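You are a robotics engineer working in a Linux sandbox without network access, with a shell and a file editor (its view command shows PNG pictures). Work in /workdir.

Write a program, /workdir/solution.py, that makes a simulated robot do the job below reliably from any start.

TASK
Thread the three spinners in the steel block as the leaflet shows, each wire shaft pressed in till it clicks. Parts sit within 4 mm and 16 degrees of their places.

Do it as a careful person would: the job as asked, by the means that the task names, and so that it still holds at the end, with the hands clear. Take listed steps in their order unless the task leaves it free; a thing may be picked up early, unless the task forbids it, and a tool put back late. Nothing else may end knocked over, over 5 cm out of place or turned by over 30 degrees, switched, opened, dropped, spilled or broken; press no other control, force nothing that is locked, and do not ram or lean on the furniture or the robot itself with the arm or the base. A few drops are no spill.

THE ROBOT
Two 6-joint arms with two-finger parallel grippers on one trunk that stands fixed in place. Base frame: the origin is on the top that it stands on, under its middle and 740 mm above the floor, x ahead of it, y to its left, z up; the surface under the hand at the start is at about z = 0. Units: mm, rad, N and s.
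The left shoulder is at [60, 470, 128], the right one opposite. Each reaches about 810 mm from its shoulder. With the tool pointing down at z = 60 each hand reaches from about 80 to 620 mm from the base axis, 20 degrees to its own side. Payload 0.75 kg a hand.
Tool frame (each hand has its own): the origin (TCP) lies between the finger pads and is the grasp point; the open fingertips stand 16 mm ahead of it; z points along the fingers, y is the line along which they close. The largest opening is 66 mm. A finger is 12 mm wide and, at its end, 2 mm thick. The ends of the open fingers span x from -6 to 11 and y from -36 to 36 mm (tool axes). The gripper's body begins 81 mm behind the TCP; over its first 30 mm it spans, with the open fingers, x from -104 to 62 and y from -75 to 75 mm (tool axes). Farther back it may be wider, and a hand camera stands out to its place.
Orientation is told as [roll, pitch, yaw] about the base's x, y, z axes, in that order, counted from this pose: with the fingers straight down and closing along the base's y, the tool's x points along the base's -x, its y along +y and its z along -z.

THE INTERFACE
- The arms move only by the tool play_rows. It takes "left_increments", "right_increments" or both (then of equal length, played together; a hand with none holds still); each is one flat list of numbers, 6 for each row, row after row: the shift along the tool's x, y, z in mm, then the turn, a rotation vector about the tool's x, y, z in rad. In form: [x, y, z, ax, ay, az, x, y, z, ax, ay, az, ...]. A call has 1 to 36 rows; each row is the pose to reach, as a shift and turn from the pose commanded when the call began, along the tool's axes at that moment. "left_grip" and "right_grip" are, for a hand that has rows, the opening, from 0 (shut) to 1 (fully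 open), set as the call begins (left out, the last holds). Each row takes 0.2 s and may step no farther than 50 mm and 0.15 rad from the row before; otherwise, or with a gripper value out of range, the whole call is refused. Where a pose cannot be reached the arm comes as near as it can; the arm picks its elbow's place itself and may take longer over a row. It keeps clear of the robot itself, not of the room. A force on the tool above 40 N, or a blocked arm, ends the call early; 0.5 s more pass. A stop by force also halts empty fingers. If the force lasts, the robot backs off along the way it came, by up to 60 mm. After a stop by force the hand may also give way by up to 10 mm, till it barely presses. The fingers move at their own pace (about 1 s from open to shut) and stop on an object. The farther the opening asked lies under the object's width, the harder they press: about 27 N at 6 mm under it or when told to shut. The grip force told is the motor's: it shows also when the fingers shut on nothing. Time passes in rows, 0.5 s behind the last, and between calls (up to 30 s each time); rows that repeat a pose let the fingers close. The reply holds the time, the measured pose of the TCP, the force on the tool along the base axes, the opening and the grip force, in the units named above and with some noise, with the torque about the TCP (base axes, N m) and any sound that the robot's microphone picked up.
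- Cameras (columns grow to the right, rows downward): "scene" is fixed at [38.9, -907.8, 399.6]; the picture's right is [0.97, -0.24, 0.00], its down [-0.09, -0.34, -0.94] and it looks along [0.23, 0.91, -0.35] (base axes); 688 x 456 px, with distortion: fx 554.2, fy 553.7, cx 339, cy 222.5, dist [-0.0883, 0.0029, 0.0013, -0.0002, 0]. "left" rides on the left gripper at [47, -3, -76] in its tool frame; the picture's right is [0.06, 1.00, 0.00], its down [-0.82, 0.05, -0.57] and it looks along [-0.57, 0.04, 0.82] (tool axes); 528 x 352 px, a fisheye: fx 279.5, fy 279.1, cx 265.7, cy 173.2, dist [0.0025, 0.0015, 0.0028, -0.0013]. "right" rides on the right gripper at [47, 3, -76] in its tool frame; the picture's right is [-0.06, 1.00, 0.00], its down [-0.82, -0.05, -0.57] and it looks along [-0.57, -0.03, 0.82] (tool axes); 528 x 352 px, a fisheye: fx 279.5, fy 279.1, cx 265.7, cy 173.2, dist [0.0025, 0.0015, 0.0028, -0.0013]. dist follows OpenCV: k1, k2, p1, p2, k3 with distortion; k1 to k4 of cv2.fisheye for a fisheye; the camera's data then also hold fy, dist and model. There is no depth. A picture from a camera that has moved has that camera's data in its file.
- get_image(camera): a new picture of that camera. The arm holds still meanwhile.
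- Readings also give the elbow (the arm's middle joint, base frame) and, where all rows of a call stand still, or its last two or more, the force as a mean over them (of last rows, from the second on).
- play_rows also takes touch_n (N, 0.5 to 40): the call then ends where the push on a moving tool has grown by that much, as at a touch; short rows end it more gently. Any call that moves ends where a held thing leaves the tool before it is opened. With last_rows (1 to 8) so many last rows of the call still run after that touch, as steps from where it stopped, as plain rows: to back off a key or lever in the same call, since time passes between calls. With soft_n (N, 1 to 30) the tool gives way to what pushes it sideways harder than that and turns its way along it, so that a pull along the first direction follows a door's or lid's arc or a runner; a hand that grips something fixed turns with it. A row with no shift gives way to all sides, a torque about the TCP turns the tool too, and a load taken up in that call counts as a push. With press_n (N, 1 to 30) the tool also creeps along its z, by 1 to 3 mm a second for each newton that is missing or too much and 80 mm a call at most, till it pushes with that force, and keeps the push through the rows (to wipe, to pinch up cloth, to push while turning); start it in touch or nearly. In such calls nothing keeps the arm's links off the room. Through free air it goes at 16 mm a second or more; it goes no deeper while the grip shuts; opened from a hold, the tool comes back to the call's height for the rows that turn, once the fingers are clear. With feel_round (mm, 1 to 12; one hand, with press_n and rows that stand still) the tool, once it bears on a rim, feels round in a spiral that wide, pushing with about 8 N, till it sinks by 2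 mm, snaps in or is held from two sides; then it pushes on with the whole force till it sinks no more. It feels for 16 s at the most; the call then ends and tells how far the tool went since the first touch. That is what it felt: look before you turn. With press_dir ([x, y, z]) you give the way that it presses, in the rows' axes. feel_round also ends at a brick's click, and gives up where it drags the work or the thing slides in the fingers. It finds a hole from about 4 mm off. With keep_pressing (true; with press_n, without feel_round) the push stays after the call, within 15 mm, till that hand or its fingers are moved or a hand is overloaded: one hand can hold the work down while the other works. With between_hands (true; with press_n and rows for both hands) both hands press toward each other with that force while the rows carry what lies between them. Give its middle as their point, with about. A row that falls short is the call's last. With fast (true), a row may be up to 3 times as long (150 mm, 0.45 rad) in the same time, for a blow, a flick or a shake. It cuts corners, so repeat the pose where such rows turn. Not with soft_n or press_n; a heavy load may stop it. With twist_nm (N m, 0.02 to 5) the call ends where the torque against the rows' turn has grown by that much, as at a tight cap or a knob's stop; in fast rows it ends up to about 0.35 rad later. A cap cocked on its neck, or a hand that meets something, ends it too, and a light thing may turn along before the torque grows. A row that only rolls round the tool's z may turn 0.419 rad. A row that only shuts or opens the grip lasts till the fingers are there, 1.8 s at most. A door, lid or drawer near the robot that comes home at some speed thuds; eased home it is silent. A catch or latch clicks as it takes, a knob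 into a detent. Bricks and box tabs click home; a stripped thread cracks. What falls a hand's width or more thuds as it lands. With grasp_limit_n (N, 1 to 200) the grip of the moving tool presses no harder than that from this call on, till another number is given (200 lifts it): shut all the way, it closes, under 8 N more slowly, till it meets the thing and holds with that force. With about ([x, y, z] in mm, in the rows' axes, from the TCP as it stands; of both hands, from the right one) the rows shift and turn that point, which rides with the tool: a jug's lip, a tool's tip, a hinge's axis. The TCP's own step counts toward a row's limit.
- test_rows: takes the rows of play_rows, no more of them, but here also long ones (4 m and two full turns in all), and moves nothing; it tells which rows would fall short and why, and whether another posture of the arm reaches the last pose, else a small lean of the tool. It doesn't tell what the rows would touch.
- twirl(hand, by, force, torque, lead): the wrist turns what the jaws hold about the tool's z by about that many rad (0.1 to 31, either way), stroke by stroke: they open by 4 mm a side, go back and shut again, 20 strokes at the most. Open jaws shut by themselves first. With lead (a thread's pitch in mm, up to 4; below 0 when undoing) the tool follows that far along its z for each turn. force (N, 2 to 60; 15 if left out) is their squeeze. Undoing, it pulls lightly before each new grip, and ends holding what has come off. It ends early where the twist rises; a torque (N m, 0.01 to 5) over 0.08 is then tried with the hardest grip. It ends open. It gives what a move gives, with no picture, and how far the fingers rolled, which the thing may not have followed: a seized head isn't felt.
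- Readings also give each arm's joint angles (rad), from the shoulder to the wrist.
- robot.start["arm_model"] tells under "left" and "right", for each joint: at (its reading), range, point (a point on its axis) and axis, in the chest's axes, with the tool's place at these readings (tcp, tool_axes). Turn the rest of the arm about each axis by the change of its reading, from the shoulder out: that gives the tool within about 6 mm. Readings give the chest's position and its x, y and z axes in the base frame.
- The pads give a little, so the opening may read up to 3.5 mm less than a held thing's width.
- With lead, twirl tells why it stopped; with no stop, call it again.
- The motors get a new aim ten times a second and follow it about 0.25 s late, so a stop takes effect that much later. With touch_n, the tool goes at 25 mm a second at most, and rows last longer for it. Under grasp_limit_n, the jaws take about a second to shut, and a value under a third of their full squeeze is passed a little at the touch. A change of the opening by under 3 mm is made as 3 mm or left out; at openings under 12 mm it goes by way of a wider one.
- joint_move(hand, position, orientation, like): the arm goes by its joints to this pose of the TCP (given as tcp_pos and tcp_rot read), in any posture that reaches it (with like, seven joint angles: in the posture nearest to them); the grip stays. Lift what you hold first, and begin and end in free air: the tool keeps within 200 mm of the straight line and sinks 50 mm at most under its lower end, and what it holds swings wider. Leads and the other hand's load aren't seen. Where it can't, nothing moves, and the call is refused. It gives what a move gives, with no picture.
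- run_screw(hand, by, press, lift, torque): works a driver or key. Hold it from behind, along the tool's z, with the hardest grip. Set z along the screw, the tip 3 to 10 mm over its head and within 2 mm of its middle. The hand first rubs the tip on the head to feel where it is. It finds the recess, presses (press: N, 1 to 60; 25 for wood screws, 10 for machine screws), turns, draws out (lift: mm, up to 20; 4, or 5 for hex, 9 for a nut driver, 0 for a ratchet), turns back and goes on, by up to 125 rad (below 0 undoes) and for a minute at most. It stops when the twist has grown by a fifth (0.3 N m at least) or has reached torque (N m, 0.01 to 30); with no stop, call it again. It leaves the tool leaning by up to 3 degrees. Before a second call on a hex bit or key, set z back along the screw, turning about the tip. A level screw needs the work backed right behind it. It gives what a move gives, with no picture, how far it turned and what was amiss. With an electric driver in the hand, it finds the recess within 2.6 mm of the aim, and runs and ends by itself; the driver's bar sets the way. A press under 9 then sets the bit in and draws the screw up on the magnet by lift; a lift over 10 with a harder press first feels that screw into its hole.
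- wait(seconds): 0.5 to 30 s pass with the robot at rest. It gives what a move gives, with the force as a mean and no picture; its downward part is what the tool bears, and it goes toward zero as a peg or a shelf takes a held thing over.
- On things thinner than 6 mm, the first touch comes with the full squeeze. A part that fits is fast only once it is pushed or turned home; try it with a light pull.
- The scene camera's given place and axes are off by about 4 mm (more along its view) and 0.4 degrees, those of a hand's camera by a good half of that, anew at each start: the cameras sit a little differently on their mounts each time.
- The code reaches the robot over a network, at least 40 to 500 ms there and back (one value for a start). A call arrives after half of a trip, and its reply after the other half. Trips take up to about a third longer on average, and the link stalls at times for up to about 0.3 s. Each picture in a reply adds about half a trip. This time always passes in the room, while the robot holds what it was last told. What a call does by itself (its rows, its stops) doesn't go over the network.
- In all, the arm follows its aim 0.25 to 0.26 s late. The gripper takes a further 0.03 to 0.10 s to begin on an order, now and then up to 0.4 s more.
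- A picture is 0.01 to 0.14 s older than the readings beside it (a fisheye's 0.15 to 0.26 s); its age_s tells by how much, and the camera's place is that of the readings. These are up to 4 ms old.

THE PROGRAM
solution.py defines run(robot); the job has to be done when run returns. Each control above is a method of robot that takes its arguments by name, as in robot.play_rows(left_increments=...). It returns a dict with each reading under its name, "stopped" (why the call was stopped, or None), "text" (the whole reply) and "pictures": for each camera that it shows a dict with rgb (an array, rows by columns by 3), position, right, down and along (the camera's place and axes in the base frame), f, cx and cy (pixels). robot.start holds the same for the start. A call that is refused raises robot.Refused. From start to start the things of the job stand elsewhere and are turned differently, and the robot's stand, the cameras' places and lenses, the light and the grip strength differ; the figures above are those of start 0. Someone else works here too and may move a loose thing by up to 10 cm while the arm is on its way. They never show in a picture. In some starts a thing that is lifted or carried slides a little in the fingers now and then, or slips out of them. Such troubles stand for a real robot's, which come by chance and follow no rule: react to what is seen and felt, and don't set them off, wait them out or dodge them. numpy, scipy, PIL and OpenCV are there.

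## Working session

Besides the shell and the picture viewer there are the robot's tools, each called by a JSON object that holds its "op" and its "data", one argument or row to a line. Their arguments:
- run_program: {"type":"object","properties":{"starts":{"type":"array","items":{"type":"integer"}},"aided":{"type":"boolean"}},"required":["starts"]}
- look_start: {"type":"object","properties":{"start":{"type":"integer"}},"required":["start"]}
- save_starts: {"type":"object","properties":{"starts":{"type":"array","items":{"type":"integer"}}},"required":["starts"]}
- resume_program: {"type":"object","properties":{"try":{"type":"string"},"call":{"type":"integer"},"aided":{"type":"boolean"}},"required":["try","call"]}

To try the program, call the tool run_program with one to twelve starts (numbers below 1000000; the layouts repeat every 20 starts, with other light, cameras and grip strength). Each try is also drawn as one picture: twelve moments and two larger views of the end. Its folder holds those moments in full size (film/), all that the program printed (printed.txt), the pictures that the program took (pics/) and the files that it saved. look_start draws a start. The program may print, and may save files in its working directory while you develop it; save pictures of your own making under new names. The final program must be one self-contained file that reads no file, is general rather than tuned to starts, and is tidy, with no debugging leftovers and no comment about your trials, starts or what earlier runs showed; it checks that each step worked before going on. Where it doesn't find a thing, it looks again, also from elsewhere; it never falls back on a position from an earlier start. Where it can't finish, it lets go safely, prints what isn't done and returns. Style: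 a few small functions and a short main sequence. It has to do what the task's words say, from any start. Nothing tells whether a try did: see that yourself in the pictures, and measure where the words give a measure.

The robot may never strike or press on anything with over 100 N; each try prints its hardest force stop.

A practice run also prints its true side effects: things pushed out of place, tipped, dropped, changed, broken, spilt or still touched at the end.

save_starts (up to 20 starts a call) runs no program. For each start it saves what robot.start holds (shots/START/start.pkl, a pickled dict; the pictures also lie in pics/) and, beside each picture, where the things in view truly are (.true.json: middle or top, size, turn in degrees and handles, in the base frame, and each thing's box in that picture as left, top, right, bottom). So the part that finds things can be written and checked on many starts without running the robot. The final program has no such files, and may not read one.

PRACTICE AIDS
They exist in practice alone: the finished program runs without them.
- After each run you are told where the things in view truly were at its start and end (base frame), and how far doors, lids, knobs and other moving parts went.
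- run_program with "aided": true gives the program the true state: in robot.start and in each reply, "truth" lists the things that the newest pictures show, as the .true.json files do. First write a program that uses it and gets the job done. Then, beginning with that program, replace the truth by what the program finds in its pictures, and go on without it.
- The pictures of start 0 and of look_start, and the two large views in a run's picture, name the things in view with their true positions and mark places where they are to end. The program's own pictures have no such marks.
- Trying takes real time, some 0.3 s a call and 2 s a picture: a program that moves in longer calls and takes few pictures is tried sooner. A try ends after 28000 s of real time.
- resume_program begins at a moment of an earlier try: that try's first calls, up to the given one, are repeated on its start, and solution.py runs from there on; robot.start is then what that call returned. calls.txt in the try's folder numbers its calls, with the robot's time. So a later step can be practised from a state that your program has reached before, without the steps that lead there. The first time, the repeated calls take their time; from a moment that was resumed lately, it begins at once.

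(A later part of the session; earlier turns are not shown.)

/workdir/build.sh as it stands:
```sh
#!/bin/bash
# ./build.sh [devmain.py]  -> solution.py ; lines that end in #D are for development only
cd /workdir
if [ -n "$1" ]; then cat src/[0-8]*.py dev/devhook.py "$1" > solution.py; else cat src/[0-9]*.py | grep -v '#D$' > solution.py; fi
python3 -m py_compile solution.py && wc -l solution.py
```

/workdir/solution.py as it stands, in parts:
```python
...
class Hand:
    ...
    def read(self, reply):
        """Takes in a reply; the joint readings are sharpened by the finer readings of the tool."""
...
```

```bash
cd /workdir; cat src/70_picking.py
```

```text
# ---------------------------------------------------------------- picking up and laying down

CLOSE_BLURS = (8, 6, 4, 3, 2, 1.5, 1, 1)
BACK_OFF = 26.0
# The cost of a grasp from which on the fingers are likely to miss a blade.
HEMMED_IN = 6.0
# The share of a sure score that will do after one, two and three rounds of pictures.
LENIENCE = (1.0, 0.8, 0.6)


def sharpen(bench, thing, views):
    """A thing's pose as close pictures show it."""
    shape, standing = thing.shape, thing.axis[2] > 0.98
    on_wire, views = bench.wire_in(thing), bench.unhidden(views, thing.middle, but=thing)
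    swivel = 0.2 if not standing else {'skirt': 0.06, 'blade': (0.02, 0.02, 0.2)}.get(shape.kind, 0.003)
    options = dict(shift=6.0, swivel=swivel, blurs=CLOSE_BLURS)
    guess = upright(thing, thing.p[2]) if standing and shape.kind != 'skirt' else thing
    seen = best_fit([guess], views, **options)
    if on_wire and seen.score < 1.5 * shape.sure_score:
        seen = max(seen, find_on_wire(shape, thing.p, thing.p[2] + np.array([-5, 0, 5]), views), key=lambda s: s.score)
    elif not on_wire and (seen.score < shape.sure_score or shape.kind == 'blade'):
        guesses = [Sighting(shape, guess.p + shift, guess.R) for shift in grid((-7, 0, 7), (-7, 0, 7), 0)]
        seen = best_fit(guesses + [identify(shape, thing.middle, views)], views, **options)
    if shape.kind == 'bead' and not standing:
        seen.p, seen.R = seen.middle - thing.R @ shape.middle, thing.R
    note('  sharpen', shape, 'score %.2f match %.2f' % (seen.score, seen.match), 'moved', seen.middle - thing.middle, 'turned %.1f' % np.degrees(np.linalg.norm(rotvec(seen.R @ thing.R.T))), 'tilt %.1f' % np.degrees(np.arccos(min(seen.axis[2], 1))), 'low %.1f' % seen.at(shape.points)[:, 2].min(), fits=[(seen, views)])  #D
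    return seen


def sight_held(hand, views):
    """Updates the pose of the thing in the fingers. A swing takes clear evidence, and a bead's outline gives none."""
    held, site, views = hand.held.anchor, hand.held.site, [view.in_hand() for view in views]
    if hand.opening < 0.3 * site.width:
        raise Stopped(f'the {held.shape} has left the fingers')
    up, pads = unit(hand.pose[1][2] * [1, 0, 1]), held.at(site.middle)
    options = dict(axes=np.c_[np.cross([0, 1, 0], up), [0, 1, 0], up], pivot=site.middle)
    seen = best_fit([held], views, shift=(0.35, 0.4, 1.2), swivel=(0.03, 0.003, 0.1), blurs=CLOSE_BLURS[2:], **options)
    swings, swivel = ([0], 0.003) if held.shape.kind == 'bead' else ((-50, -25, 0, 25, 50), (0.04, 0.3, 0.1))
    guesses = [Sighting(held.shape, pads + R @ (held.p - pads) - drop * up, R @ held.R)
               for R in about(1, np.radians(swings)) for drop in (0, 4)]
    other = best_fit(guesses, views, shift=(1.0, 0.6, 3.0), swivel=swivel, blurs=CLOSE_BLURS, **options)
    note('   loose score %.2f match %.2f' % (other.score, other.match), 'moved', (other.at(site.middle) - pads) @ options['axes'], 'turned', np.degrees(rotvec(other.R @ held.R.T)) @ options['axes'], 'TAKEN' * int(other.score > 1.3 * seen.score + 0.04))  #D
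    if other.score > 1.3 * seen.score + 0.04:
        seen = other  #D
        hand.held = Held(other, site)
    else:
        hand.held = Held(seen, site, held)
    note('  held score %.2f match %.2f' % (seen.score, seen.match), 'moved', (seen.at(site.middle) - pads) @ options['axes'], 'turned', np.degrees(rotvec(seen.R @ held.R.T)) @ options['axes'], 'y %.2f' % seen.at(site.middle)[1], 'lean %.0f' % np.degrees(np.arctan2(-seen.axis[0], -seen.axis[2])), 'op', hand.opening, fits=[(seen, views)])  #D


def close_on(bench, grasp):
    """Goes to a planned grasp and shuts the fingers on the thing."""
    hand, back = grasp.hand, -grasp.R[:, 2]
    bench.room(hand).travel(hand.arm.inverse(grasp.p + BACK_OFF * back, grasp.R))
    hand.home_in(grasp.p, grasp.R, back, (17, 9, 4, 0), 0.9)
    hand.grip(0, 6, grasp_limit_n=grasp.site.force)
    note('  shut', hand.opening, 'off', (hand.pose[0] - grasp.p) @ grasp.R, np.degrees(rotvec(grasp.R.T @ hand.pose[1])))  #D
    if not -4 - 0.15 * grasp.site.width < hand.opening - grasp.site.width < 2:
        hand.grip(grasp.opening, 4)
        hand.line(grasp.p + BACK_OFF * back, grasp.R)
        raise Stopped(f'the fingers missed the {grasp.thing.shape}')
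    held = Held(grasp.thing.in_frame(*hand.pose), grasp.site)
    note('  in hand y %.1f' % held.at(grasp.site.middle)[1], fits=[(held, [])])  #D
    held.p[1] -= held.at(grasp.site.middle)[1]
    return held


def look_and_plan(bench, grasp, onward):
    """Looks at a thing from beside its grasp and plans the grasp anew; again while in doubt, or if much has changed."""
    hand, thing, views, doubts = grasp.hand, grasp.thing, [], 0
    hand.grip(grasp.opening, 3)
    for _ in range(5):
        room = bench.room(hand)
        views += room.pictures_from(viewpoints_beside(room, few(thing.balls), grasp.p - grasp.R @ (10, 0, 32), grasp.R, views))
        seen = sharpen(bench, thing, views)
        if seen.score < LENIENCE[doubts] * thing.shape.sure_score or not bench.admits(seen):
            doubts += 1
            if doubts == len(LENIENCE):
                break
            continue
        moved, tipped = np.linalg.norm(seen.middle - thing.middle), seen.axis @ thing.axis < 0.9
        thing.p, thing.R = seen.p, seen.R
        before, grasp = grasp, plan_grasp(bench, hand, thing, onward, near=grasp.R)
        note('  replanned', grasp)  #D
        if grasp is None:
            return None
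        if grasp.opening != before.opening:
            hand.grip(grasp.opening, 4)
        if moved > 7:
            views = []
        elif len(views) > 4 or not (tipped or np.linalg.norm(rotvec(grasp.R @ before.R.T)) > 0.4):
            return grasp
    bench.absent.append(thing)
    raise Stopped(f'the {thing.shape} is not where it was')


def peg_in(bench, thing):
    """If a thing sits on a peg or in the rack: how far above its foot that ends, and the board. Else 0 and None."""
    for side, board in bench.boards.items():
        for x, y, top in PEGS[side] + RACK * (side < 0):
            if thing.axis[2] > 0.95 and np.linalg.norm((board.at((x, y, 0)) - thing.p)[:2]) < 6.5:
                return top - thing.p[2], board
    return 0.0, None


def lift_clear(bench, hand, thing):
    """Lifts the held thing, in short steps while a peg runs through it, and sees that the board stays behind."""
    (p, R), (top, board) = hand.pose, peg_in(bench, thing)
    tight = max(top - MOUTH[thing.shape.kind], 0)
    if board:
        for rise in np.linspace(0, tight + 2, int(tight / 5) + 2)[1:]:
            hand.line(p + rise * UP, R, step=2, learn=False)
            note('   lift', rise.round(), hand.pose[0] - p - rise * UP)  #D
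        before = hand.look().without_held()
        hand.line(p + (tight + 18) * UP, R, step=7)
        if has_come_along(before, hand.look().without_held(), board, thing.p):
            hand.line(p, R, step=3, learn=False)
            let_go(hand, p - BACK_OFF * R[:, 2])
            raise Stopped(f'the {thing.shape} sticks on its peg')
    if bench.wire_in(thing):
        top = bench.wire_in(thing).p[2] + WIRE_TIP - thing.p[2]
    hand.line(p + max(top + 14, tight + 18, 32) * UP, R, step=7)


def sight_hole(bench, hand, bead):
    """Finds which way the hole points in a bead that may have rolled, from as many sides as that takes."""
    places, views = bead.middle * [1, 1, 0] + grid((-10, 0, 10), (-10, 0, 10), 1), []
    places[:, 2] = np.max([slab.half[2] * (slab.gap(places) < 0) for slab in bench.decks() + bench.walls()], 0)
    guesses = [Sighting(bead.shape, place, np.eye(3)) for place in places]
    hand.grip(45, 4)
    for wanted in (1.0, 0.5, 0.4, 0.3, 0.2):
        room = bench.room(hand)
        views += room.pictures_from(viewpoints_beside(room, few(bead.balls), *side_view(room, bead, views), views))
        clear = bench.unhidden(views, bead.middle, but=bead)
        seen = best_fit(guesses, clear, shift=(6, 6, 0.5), swivel=0.003, blurs=CLOSE_BLURS)
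        axis, sign = hole_of(seen, clear)
        note('  hole %.2f score %.2f' % (sign, seen.score), seen.p, 'tilt %.0f azimuth %.0f' % tuple(np.degrees([np.arccos(axis[2]), np.arctan2(axis[1], axis[0])])), fits=[(seen, clear)])  #D
        if seen.score > LENIENCE[-1] * bead.shape.sure_score:
            bead.R = about(2, np.arctan2(axis[1], axis[0])) @ about(1, np.arccos(axis[2]))
            bead.p = seen.middle - bead.R @ bead.shape.middle
            if sign > wanted:
                return


def pick_up(bench, planned, onward):
    """Takes a loose thing and lifts it off whatever it is on, unless a close look speaks against the planned grasp."""
    hand, thing = planned.hand, planned.thing
    if thing.shape.kind == 'bead' and not peg_in(bench, thing)[1] and not bench.wire_in(thing):
        sight_hole(bench, hand, thing)
    grasp = look_and_plan(bench, planned, onward)
    if cost_of(grasp) > max(planned.cost + 3, HEMMED_IN):
        park(bench, hand)
        return False
    bench.missed.append(grasp)
    hand.held = close_on(bench, grasp)
    bench.loose.remove(thing)
    lift_clear(bench, hand, thing)
    sight_held(hand, [hand.look()])
    bench.missed.pop()
    return True


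def resting_places(bench, hand):
    """Poses over the bare table for the held thing, the likely best first: in free room, its top toward the shoulder."""
    held, shape, room, arm = hand.held, hand.held.shape, bench.room(hand), hand.arm
    spots = grid(np.arange(150, 480, 30), np.arange(-480, 481, 30), 8)
    free = np.min([room.to_balls(spots, room.balls)] + [slab.gap(spots) for slab in room.slabs], 0)
    way = (arm.shoulder - spots)[:, :2]
    cost = np.where(free > 35, short_of(free, 70, 20) + ((np.linalg.norm(way, axis=1) - 390) / 80) ** 2, np.inf)
    cost += short_of(420, abs(spots[:, :2]).max(1), 30)
    tilts = np.radians([tilt for tilt, _ in RESTS[shape.kind]])
    askews = (0, -0.3, 0.3, -0.8, 0.8, -1.5, 1.5)
    k, swerve, tilt, askew, fall = grid(np.argsort(cost)[:14], np.arange(-9, 9) * np.pi / 9, tilts, askews, (1.5, 5, 9)).T
    k = k.astype(int)
    axes = about(2, np.arctan2(way[k, 1], way[k, 0]) + swerve + np.pi * (tilt < 0)) @ about(1, tilt + askew)
    feet = spots[k] - apply(axes, shape.middle)
    feet[:, 2] = fall - (axes[:, 2] @ shape.points.T).min(1)
    q = arm.inverse(*held.tool_pose(feet, axes))
    total = cost[k] + room_cost(room, q, held.site.width + 8, -1.0) + arm.strain(q)
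    total += (tilt != 0) * (1 + 2 * swerve ** 2) + 1.5 * fall + 30 * abs(askew)
    return [Sighting(shape, feet[j], axes[j]) for j in np.argsort(total)[:12:2] if np.isfinite(total[j])]


def lay_down(bench, hand, rate=None):
    """Puts the held thing on the bare table; rate gives the cost of going on from a place."""
    held, places = hand.held, resting_places(bench, hand)
    if not places:
        raise Stopped(f'no place to lay the {held.shape} down')
    place = min(places, key=rate) if rate else places[0]
    p, R = held.tool_pose(place.p, place.R)
    note('  lay down', place.p, 'tilt %.0f' % np.degrees(np.arccos(place.axis[2])))  #D
    bench.room(hand).travel(hand.arm.inverse(p + 32 * UP, R))
    for above in (22, 12, 5, 0):
        hand.line(p + above * UP, R, step=4, learn=above > 5)
        if hand.pose[0][2] > p[2] + above + 6:
            break
    bench.loose.append(held.from_frame(*hand.pose))
    let_go(hand, hand.pose[0] - BACK_OFF * R[:, 2])


def let_go(hand, away):
    """Opens the fingers and draws the TCP back to this point."""
    held, hand.held = hand.held, None
    hand.grip(held.site.width + 10, 4)
    hand.line(away, step=7)


def park(bench, hand):
    bench.room(hand).travel(parked(hand))


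def best_grasp(bench, things, onward):
    """The best grasp of any of these things, with the nearer hand if that does well; onward gives a hand's rating."""
    best = None
    for hand in sorted(bench.hands, key=lambda h: min(np.linalg.norm(t.p - h.arm.shoulder) for t in things)):
        if best is None or best.cost > 5:
            for thing in things:
                best = plan_grasp(bench, hand, thing, onward(hand), limit=best.cost if best else 25) or best
    return best


def cost_of(grasp):
    return grasp.cost if grasp else np.inf


def rating(bench, thing, onward):
    """Rates another place for a thing by the best grasp that it would allow there."""
    def rate(place):
        loose, bench.loose = bench.loose, [other for other in bench.loose if other is not thing]
        grasp, bench.loose = best_grasp(bench, [place], onward), loose
        return cost_of(grasp)
    return rate


def fetch(bench, colour, shape):
    """Gets a thing into a hand in a way that lets it be threaded; one that lies awkwardly is moved elsewhere first."""
    def onward(hand):
        return threading_cost(bench, hand, colour)

    def anyhow(hand):
        return lambda held: 0.0

    for worst in (7.0, 9.0, 11.0, 15.0, 25.0):
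        things = [thing for thing in bench.loose if thing.shape is shape]
        things = [thing for thing in things if np.linalg.norm((thing.p - bench.hole(colour))[:2]) < 5] or things
        if not things:
            raise Stopped(f'no {shape} in sight')
        grasp = best_grasp(bench, things, onward)
        note(' plan', grasp)  #D
        shift = None if cost_of(grasp) < worst else best_grasp(bench, things, anyhow)
        if cost_of(grasp) < max(worst, min(cost_of(shift), HEMMED_IN) + 2):
            if pick_up(bench, grasp, onward(grasp.hand)):
                return grasp.hand
        elif shift:
            note(' shift', shift)  #D
            if pick_up(bench, shift, anyhow(shift.hand)):
                lay_down(bench, shift.hand, rating(bench, shift.thing, onward))
                park(bench, shift.hand)
    raise Stopped(f'no way to grasp the {shape}')
```

```bash
cd /workdir; cat src/72_threading.py src/80_job.py; cat dev/m9.py dev/devhook.py
```

```text
# ---------------------------------------------------------------- threading

# Where to try, ahead of and beside the place that the pictures give; each round begins with new pictures.
SEARCH = [[(0, 0), (-1.4, 0), (1.4, 0)], [(0, 0), (-2.7, 0), (2.7, 0)], [(0.7, 1.5), (-0.7, -1.5), (-4, 0), (4, 0)],
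          [(0, 0), (-1.4, 1.3), (1.4, -1.3), (-2.7, -1), (2.7, 1)]]


def plan_descent(bench, hand, colour):
    """The held thing's axes on the way down at this station, and how far above its seat to let go."""
    cost, heading, above = best_descent(bench, bench.room(hand), colour, hand.held)
    note('  descent cost %.1f heading %.0f above %.0f' % (cost, np.degrees(heading_error(bench, heading)), above))  #D
    if np.isinf(cost):
        raise Stopped(f'no way to bring the {hand.held.shape} down as it is held')
    return about(2, heading), above


def find_hole(bench, colour, views):
    """Updates the block's place from close pictures of one hole; tells whether they show it."""
    guess = Sighting(Shape('hole', colour, marks(colour, STATIONS[colour])), bench.block.p, bench.block.R)
    seen = fit(guess, views, (3.0, 3.0, 0.7), (1e-3, 1e-3, 0.02), CLOSE_BLURS)
    note('  target match %.2f' % seen.match, 'moved', seen.middle - guess.middle, 'spread', seen.spread[:3], fits=[(seen, views)])  #D
    found = seen.match > 0.2 and seen.spread[:2].max() < 1.0
    if found:
        bench.block = upright(Sighting(BLOCK, seen.p, seen.R), seen.p[2])
    return found


def find_tip(bench, colour, views, bare):
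    """Updates a wire's place from close pictures of its bare end; tells whether they show it."""
    shift, count = find_line(views, bare[0], bare[-1], 2.2 if len(bench.stacks[colour]) == 1 else 1.5)
    note('  target match %.2f' % (count / 10), 'moved', shift, fits=[(Sighting(Shape('tip', colour, [Piece(bare[[0, -1]], 'steel', 30)]), shift, np.eye(3)), views)])  #D
    for thing in bench.stacks[colour] if count > 1 else ():
        thing.p = thing.p + shift
    return count > 1


def take_aim(bench, hand, colour, axes):
    """Looks at the station from several sides, and updates its place and that of the thing in the fingers."""
    room, shape, entry, views = bench.room(hand), hand.held.shape, entry_of(bench, colour), []
    p, R = hand.held.tool_pose(entry + (12 - min(MOUTH[shape.kind], 0)) * UP, axes)
    bare = min(entry[2] - seat_of(bench, colour)[2] - 2, 50)
    points = entry + (lathe((4.8, 0))[::6] if shape is WIRE else np.linspace(-bare * UP, 0, 6))
    for count in (2 if shape is WIRE else 3, 2, 2):
        views += room.pictures_from(viewpoints_beside(room, points, p, R, views, count))
        sight_held(hand, views[-count:])
        past = [view.without_held() for view in views]
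        if find_hole(bench, colour, past) if shape is WIRE else find_tip(bench, colour, past, points):
            return
    raise Stopped(f'the {colour} station is not where it was')


def is_caught(hand):
    """Feels whether the held thing is kept from moving sideways, as by a wire that runs through it."""
    (p, R), ends = hand.pose, []
    for side in (5, -5):
        hand.line(p + side * R[:, 1], R, step=2.5, learn=False, hold=2)
        ends.append((hand.pose[0] - p) @ R[:, 1])
    hand.line(p + np.mean(ends) * R[:, 1], R, step=2.5, learn=False, hold=2)
    note('   apart', np.r_[ends[0] - ends[1], np.mean(ends)], hand.pose[0] - p)  #D
    return ends[0] - ends[1] < 7.4 and np.linalg.norm((hand.pose[0] - p)[:2]) < 2.8


def enter(hand, mouth, axes):
    """Lowers the mouth of the held thing through this point; tells whether it went in, and rises again if not."""
    p, R = hand.held.tool_pose(mouth - MOUTH[hand.held.shape.kind] * UP, axes)
    hand.home_in(p + 2.5 * UP, R, UP, (8, 3.5, 0), 0.7)
    note('  hover', hand.pose[0] - p)  #D
    for depth in (2, 5.5, 9.5):
        hand.line(p - depth * UP, R, step=1.6, learn=False)
        note('   depth', depth, hand.pose[0] - p + depth * UP)  #D
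        if hand.pose[0][2] > p[2] - depth + 4:
            break
    else:
        if hand.held.shape is WIRE or is_caught(hand):
            return True
    hand.line(p + 14 * UP, R, step=4, learn=False)
    return False


def search(bench, hand, colour):
    """Gets the held thing started on its wire, or a wire in its hole; tells how far above its seat to let go."""
    mouth = MOUTH[hand.held.shape.kind]
    for tries in SEARCH:
        take_aim(bench, hand, colour, plan_descent(bench, hand, colour)[0])
        (axes, above), anchor = plan_descent(bench, hand, colour), hand.held.anchor
        p, R = hand.held.tool_pose(entry_of(bench, colour) + (max(18, 14 + mouth) - mouth) * UP, axes)
        bench.room(hand).travel(hand.arm.inverse(p + 6 * (mouth > 0) * UP, R))
        if mouth > 0:
            hand.home_in(p, R, UP, (4, 0), 2.0)
        for ahead, aside in tries:
            if enter(hand, entry_of(bench, colour) + ahead * unit(np.cross(R[:, 1], UP)) + aside * R[:, 1], axes):
                return above
            sight_held(hand, [hand.look()])
            if hand.held.anchor is not anchor:
                break
        hand.line(p + 6 * UP, R, step=7)
    raise Stopped(f'the {hand.held.shape} does not go in')


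def put_on(bench, hand, colour):
    """Brings the held thing onto its wire, or a wire into its hole, lowers it to its seat and lets go."""
    shape, hand.clicked = hand.held.shape, False
    above = search(bench, hand, colour)
    start, R = hand.pose
    p = start + (seat_of(bench, colour)[2] + above - hand.held.from_frame(start, R).p[2]) * UP
    hand.line(p + 3 * UP if start[2] > p[2] + 6 else start, R, step=7, learn=False)
    hand.line(p, R, step=2, learn=False)
    note('  seated', hand.pose[0] - p, hand.opening)  #D
    if np.linalg.norm((hand.pose[0] - p)[:2]) > 3.5:
        raise Stopped(f'the {shape} is pushed aside on its way down')
    try:
        if shape is WIRE:
            hand.bear_down(35)
            hand.ease_off()
    finally:
        let_go(hand, hand.pose[0] - BACK_OFF * R[:, 2] if shape is WIRE else start + 28 * UP)


def on_station(bench, hand, colour, shape, seat, but=None, lenient=True):
    """Looks for a shape at a station, on this seat or anywhere above it; from more sides while in doubt."""
    views, top = [], seat[2] if shape is WIRE else entry_of(bench, colour)[2] - MOUTH[shape.kind]
    turns = about(2, np.radians(np.arange(0, 360, 30 if shape.kind == 'blade' else 360)) - heading_error(bench, 0.0))
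    for share, highest in zip(LENIENCE if lenient else (1.2, 1.1), (seat[2], top, top)):
        heights, room = np.arange(seat[2], highest + 5, 6), bench.room(hand)
        spot = Sighting(shape, seat + min(heights.mean() - seat[2], 15) * UP, turns[0])
        room.balls = np.vstack([room.balls, rod(spot.p, np.r_[seat[:2], top + 5], 6)] + [Sighting(shape, seat, R).balls[::3] for R in turns])
        for q in viewpoints_beside(room, few(spot.balls), *side_view(room, spot, views), views):
            clear = room.room_at(hand.joints[None], hand.opening)[0] > 10
            views += (room if clear else bench.room(hand)).pictures_from([q])
        seen = find_on_wire(shape, seat, heights, bench.unhidden(views, spot.middle, but))
        note('  on station score %.2f match %.2f' % (seen.score, seen.match), 'off', seen.p - seat, 'tilt %.1f' % np.degrees(np.arccos(min(seen.axis[2], 1))), 'heading %.1f' % np.degrees(heading_error(bench, seen.heading)), fits=[(seen, views)])  #D
        on_it = np.linalg.norm((seen.p - seat)[:2]) < 7 and (shape is WIRE or seen.p[2] < top + 3)
        if on_it and seen.score > share * shape.sure_score:
            return seen
    return None


# ---------------------------------------------------------------- turning the blades

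HEADING_TOLERANCE = np.radians(6.0)


def best_arc(bench, room, thing, held):
    """The postures that turn a held blade about its wire toward its heading, as far as there is room, and what is left."""
    arm, error, arcs = room.hand.arm, heading_error(bench, thing.heading), []
    for angle in (-error, np.sign(error) * 2 * np.pi - error):
        turns = np.linspace(0, angle, int(abs(angle) / 0.09) + 2)
        p, R = held.tool_pose(thing.p, about(2, turns) @ thing.R)
        q, back = arm.inverse(p, R), arm.inverse(p - BACK_OFF * R[..., 2], R)
        free = arm.allows(q, 0.06) & arm.allows(back, 0.06) & (abs(np.diff(q, axis=0, prepend=q[:1])).max(1) < 0.4)
        count = free.cumprod().sum()
        cost = arm.strain(q[:count]) + np.maximum(*(room_cost(room, at[:count], held.site.width + 8, -1.0) for at in (q, back)))
        count = max((cost < 9).cumprod().sum(), 1)
        arcs.append((q[:count], abs(angle - turns[count - 1]) + 0.05 * abs(angle)))
        if count == len(turns):
            break
    return min(arcs, key=lambda arc: arc[1])


def turn_blade(bench, colour, thing):
    """Grips a threaded blade, turns it toward the heading that the leaflet shows, lets go and looks at it."""
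    def onward(hand):
        room = bench.room(hand, but=thing)
        return lambda held: 5 * best_arc(bench, room, thing, held)[1]

    grasp = best_grasp(bench, [thing], onward)
    note(' turn', grasp, 'by %.0f' % -np.degrees(heading_error(bench, thing.heading)))  #D
    grasp = grasp and look_and_plan(bench, grasp, onward(grasp.hand))
    if grasp is None:
        raise Stopped(f'no way to grasp the {thing.shape}')
    hand = grasp.hand
    hand.held = close_on(bench, grasp)
    try:
        hand.follow(best_arc(bench, bench.room(hand, but=thing), thing, hand.held)[0], learn=False)
        thing.R = hand.held.from_frame(*hand.pose).R
        note('  turned to %.0f' % np.degrees(heading_error(bench, thing.heading)))  #D
    finally:
        let_go(hand, hand.pose[0] - BACK_OFF * hand.pose[1][:, 2])
    sight_blade(bench, hand, colour, thing)


def sight_blade(bench, hand, colour, thing):
    seen = on_station(bench, hand, colour, thing.shape, seat_of(bench, colour, bench.stacks[colour].index(thing)), but=thing)
    if seen is None:
        raise Stopped(f'the {thing.shape} is not on the {colour} wire')
    thing.p, thing.R = seen.p, seen.R
    park(bench, hand)


# ---------------------------------------------------------------- the job

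ATTEMPTS = 7


def get_ready(bench):
    """Surveys the table, calibrates both arms on its pictures and finds the things."""
    for hand in bench.hands:
        hand.sync()
    views = survey(bench.hands)
    spots, misfit = calibrate(bench.hands, views)
    for hand in bench.hands:
        hand.grey = table_grey([view for view in views if view.hand is hand])
    bench.leaflet = find_leaflet(spots)
    bench.take_stock(views)
    bench.level()
    note('ready: misfit %.2f' % misfit, len(spots), len(bench.loose))  #D


def get_clear(bench, hand):
    """Lifts a hand from wherever it has stopped, lays down what it still holds and parks it."""
    if hand.held is None or hand.opening < 0.3 * hand.held.site.width:
        hand.held = None
        hand.grip(max(hand.opening + 4, 16), 4)
    (p, R), top = hand.pose, SURVEY_HEIGHT + (20 if hand.held else 0)
    for _ in range(2):
        path = hand.arm.inverse(grid(p[0], p[1], np.arange(hand.pose[0][2], top, 10)), R)
        path = path[hand.arm.allows(path, -0.02).cumprod() > 0]
        if len(path) > 1:
            with suppress(OutOfReach):
                hand.follow(path, learn=False)
    hand.sync()
    if hand.held:
        lay_down(bench, hand)
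    park(bench, hand)


def start_afresh(bench):
    """Frees both hands and finds everything anew."""
    for hand in sorted(bench.hands, key=lambda h: h.pose[0][2]):
        get_clear(bench, hand)
    bench.surveys += 1
    bench.take_stock(survey(bench.hands, bench.surveys))


def with_retries(bench, action):
    """Does an action; after a mishap the table is surveyed again and the action is told so."""
    for attempt in range(ATTEMPTS):
        try:
            if attempt:
                start_afresh(bench)
            return action(attempt > 0)
        except Stopped as why:
            print('Trouble:', why)
            note('!!!!!', why, [f.name for f in traceback.extract_tb(why.__traceback__)[1:]])  #D
    raise Stopped(f'given up after {ATTEMPTS} attempts')


def nearer_hand(bench, colour):
    return min(bench.hands, key=lambda hand: np.linalg.norm(bench.hole(colour) - hand.arm.shoulder))


def is_seated(bench, hand, colour, shape, lenient):
    """Looks whether a thing has come to its seat and books it there; one that is short of it counts as loose."""
    seat = seat_of(bench, colour)
    seen = on_station(bench, hand, colour, shape, seat, lenient=lenient)
    seated = seen and seen.p[2] < seat[2] + (3.3 if shape.kind == 'blade' else 4.5)
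    seated = seated and (shape is not WIRE or any(h.clicked for h in bench.hands))
    if seen:
        bench.loose = [thing for thing in bench.loose if np.linalg.norm((thing.p - seat)[:2]) > 12]
        (bench.stacks[colour] if seated else bench.loose).append(upright(seen, seen.p[2]) if shape is WIRE else seen)
    park(bench, hand)
    return seated


def add_part(bench, colour, shape):
    """Threads one thing, or presses one wire in."""
    def attempt(again):
        nonlocal brought
        if len(bench.stacks[colour]) > count:
            return
        if brought and is_seated(bench, nearer_hand(bench, colour), colour, shape, lenient=False):
            return bench.take_stock(bench.views)
        hand, brought = fetch(bench, colour, shape), True
        put_on(bench, hand, colour)
        if not is_seated(bench, hand, colour, shape, lenient=True):
            raise Stopped(f'the {shape} has not come to its seat')

    count, brought = len(bench.stacks[colour]), False
    for hand in bench.hands:
        hand.clicked = False
    with_retries(bench, attempt)


def align_blades(bench, colour, look_first=False):
    """Turns the blade on this wire, if there is one, till it points as the leaflet shows."""
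    def attempt(again):
        if again or look_first:
            sight_blade(bench, nearer_hand(bench, colour), colour, thing)
        for _ in range(6):
            if abs(heading_error(bench, thing.heading)) < HEADING_TOLERANCE * (2 if look_first else 1):
                return
            turn_blade(bench, colour, thing)
        raise Stopped(f'the {thing.shape} does not turn')

    for thing in bench.stacks[colour]:
        if thing.shape.kind == 'blade':
            with_retries(bench, attempt)


def thread_spinners(bench):
    for step in STEPS:
        for colour in sorted(step, key=lambda c: -np.linalg.norm(bench.hole(c) - bench.hands[0].arm.shoulder)):
            add_part(bench, colour, step[colour])
            if step[colour].kind == 'blade':
                align_blades(bench, colour)
    for colour in STATIONS:
        align_blades(bench, colour, look_first=True)


def give_up(bench, why):
    """Tells what is missing and gets the hands empty and out of the way."""
    print(f'Not finished: {why}.')
    for colour in STATIONS:
        print(f'Missing at the {colour} label:', ', '.join(map(str, bench.missing(colour))) or 'no part')
    for hand in bench.hands:
        try:
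            if bench.block:
                get_clear(bench, hand)
        except Stopped as trouble:
            print(f'The {hand.name} hand stays where it is: {trouble}.')


def run(robot):
    bench = Bench((Hand(robot, 'left'), Hand(robot, 'right')))
    try:
        get_ready(bench)
        thread_spinners(bench)
        print('The three spinners are threaded.')
    except Stopped as why:
        give_up(bench, why)

_get_ready, _add_part, _align, _run, BENCH, TURNS = get_ready, add_part, align_blades, run, [], {}
def get_ready(bench):
    BENCH.append(bench)
    if not resumed(bench.hands[0].robot, bench): _get_ready(bench)
def add_part(bench, colour, shape):
    TURNS[colour] = TURNS.get(colour, 0) + 1
    if len(bench.stacks[colour]) < TURNS[colour]:
        checkpoint(bench); note('=====', colour, shape, 'cpu %.0f calls %d' % (time.process_time(), NOW[1])); _add_part(bench, colour, shape)
def align_blades(bench, colour, **k):
    checkpoint(bench); note('===== align', colour, k); _align(bench, colour, **k)
def run(robot):
    try: _run(robot)
    except Exception: note(traceback.format_exc()); print(traceback.format_exc()[-600:])
    finally: dump(BENCH[0])
import pickle, time, traceback, os
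np.set_printoptions(precision=1, suppress=True, linewidth=250, floatmode='fixed')
SHOTS, LOG, FITS, POINTS, NOW = [], [], [], [], [0.0, 0]
LOGFILE = open('log.txt', 'w')
def note(*words, fits=()):
    print('%5.0f' % NOW[0], *words, *['#%d' % (len(FITS) + k) for k in range(len(fits))], file=LOGFILE, flush=True)
    for seen, views in fits:
        FITS.append(dict(shape=seen.shape.kind + ' ' + seen.shape.colour, points=seen.shape.points, p=seen.p.copy(), R=seen.R.copy(), score=seen.score, views=[(v.number, v.p.copy(), v.R.copy(), v.tool_p.copy(), v.tool_R.copy()) for v in views], word=str(words[0])))
def grasp_text(g):
    held = g.thing.in_frame(g.p, g.R)
    return '%s %s at %s tilt %.0f cost %.1f w%.0f op%.0f lean %.0f slant %.0f pad %s' % (g.hand.name, g.thing.shape, g.thing.p, np.degrees(np.arccos(min(g.thing.axis[2], 1))), g.cost, g.site.width, g.opening, np.degrees(np.arctan2(-held.axis[0], -held.axis[2])), np.degrees(np.arccos(-g.R[2, 2])), held.at(g.site.touch.mean(0))[::2])
Grasp.__str__ = grasp_text
TRUTH = {}
_look = Hand.look
def _look2(self):
    get = self.robot.get_image
    def spy(**k):
        r = get(**k); TRUTH[len(SHOTS)] = r.get('truth'); return r
    class Proxy:
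        get_image = staticmethod(spy)
    robot, self.robot = self.robot, Proxy
    try: v = _look(self)
    finally: self.robot = robot
    v.number = len(SHOTS); NOW[1] += 1
    SHOTS.append(dict(side=self.side, read=v.read, opening=v.opening, t=NOW[0]))
    return v
Hand.look = _look2
_read = Hand.read
def _logged(self, reply):
    _read(self, reply)
    if reply['t'] != NOW[0]: NOW[:] = reply['t'], NOW[1] + 1
    for line in reply.get('text', '').splitlines():
        if line.strip() and not line.startswith(('t:', 'left_', 'right_', 'chest', 'left joints allow', 'right joints allow', 'truth')): note('   >>', line[:400])
    LOG.append(dict(side=self.side, t=reply['t'], q=self.q.copy(), aim=getattr(self, 'going', self.q).copy(), F=np.r_[reply[self.name + '_force'], reply[self.name + '_moment']], lag=self.lag.copy(), op=self.opening, gf=reply[self.name + '_gripper_force']))
Hand.read = _logged
_init = Hand.__init__
def _init2(self, robot, name):
    robot.start.setdefault('pictures', {})
    if name not in robot.start['pictures']: robot.start['pictures'][name] = dict(f=279.5, fy=279.1, cx=265.7, cy=173.2, dist=[0.0025, 0.0015, 0.0028, -0.0013])
    _init(self, robot, name)
Hand.__init__ = _init2
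SHAPES = {str(x): x for st in STEPS for x in st.values()}
SHAPES.update({str(BOARD): BOARD, str(BLOCK): BLOCK})
def state_of(b):
    f = lambda x: (str(x.shape), x.p.copy(), x.R.copy())
    return dict(t=NOW[0], hands={h.side: dict(errors=h.errors, mounts=list(h.mounts), grey=h.grey, lag=h.lag.copy(), aim=h.aim.copy(), lens=h.lens.__dict__, arm=dict(h.arm.__dict__)) for h in b.hands},
                stacks={c: [f(x) for x in s] for c, s in b.stacks.items()}, loose=[f(x) for x in b.loose], boards={s: f(x) for s, x in b.boards.items()}, block=b.block and f(b.block), leaflet=b.leaflet and b.leaflet.__dict__)
def checkpoint(b): POINTS.append(state_of(b))
def dump(b): pickle.dump(dict(shots=SHOTS, log=LOG, fits=FITS, points=POINTS, truth=TRUTH, last=state_of(b)), open('D.pkl', 'wb'))
def restore(b, S):
    g = lambda x: Sighting(SHAPES.get(x[0], BLOCK), x[1], x[2])
    for h in b.hands:
        d = dict(S['hands'][h.side]); h.lens.__dict__.update(d.pop('lens')); h.arm.__dict__.update(d.pop('arm')); h.__dict__.update(d); h.going = h.aim; h.arm.offsets = h.errors[:6]
    b.stacks = {c: [g(x) for x in s] for c, s in S['stacks'].items()}; b.loose = [g(x) for x in S['loose']]; b.boards = {s: g(x) for s, x in S['boards'].items()}; b.block = g(S['block'])
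    b.leaflet = Slab(S['leaflet']['middle'], S['leaflet']['axes'], S['leaflet']['half'])
def resumed(robot, b):
    if robot.start['t'] < 5: return False
    S = min([S for run in open('/workdir/dev/resume.txt').read().split() for S in pickle.load(open('/workdir/runs/%s/D.pkl' % run, 'rb'))['points']], key=lambda S: abs(S['t'] - robot.start['t']))
    note('resumed', S['t'], robot.start['t']); restore(b, S); return True
```

```bash
cd /workdir; export OPENBLAS_NUM_THREADS=1; rm -rf src_046; cp -r src src_046; (cd dev; time python3 dry.py 3 2>&1 | tail -5); ./build.sh; awk 'length>120' solution.py | wc -l; awk 'length>130' solution.py | wc -l; awk 'length>140' solution.py | wc -l
python3 - <<'E'
import ast,re
s=open('solution.py').read(); t=ast.parse(s)
names=[n.name for n in ast.walk(t) if isinstance(n,(ast.FunctionDef,ast.ClassDef))]
names+= [x.id for n in t.body if isinstance(n,ast.Assign) for tt in n.targets for x in ast.walk(tt) if isinstance(x,ast.Name)]
for n in sorted(set(names)):
    c=len(re.findall(r'\b'+n+r'\b',s))
    if c<2: print('unused',n)
E
python3 -m pyflakes solution.py 2>&1 | head; which black autopep8 yapf
```

```text
3 127s calls 662 pics 198 t 1579
2209 solution.py
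51
13
4
unused __str__
unused run
python3.13: No module named pyflakes
real	2m11.389s
user	1m59.211s
sys	0m1.891s
which: no black in (/usr/local/sbin:/usr/local/bin:/usr/sbin:/usr/bin:/sbin:/bin)
which: no autopep8 in (/usr/local/sbin:/usr/local/bin:/usr/sbin:/usr/bin:/sbin:/bin)
which: no yapf in (/usr/local/sbin:/usr/local/bin:/usr/sbin:/usr/bin:/sbin:/bin)
```

```bash
cd /workdir; export OPENBLAS_NUM_THREADS=1; ./build.sh dev/m9.py
```

```text
2312 solution.py
```

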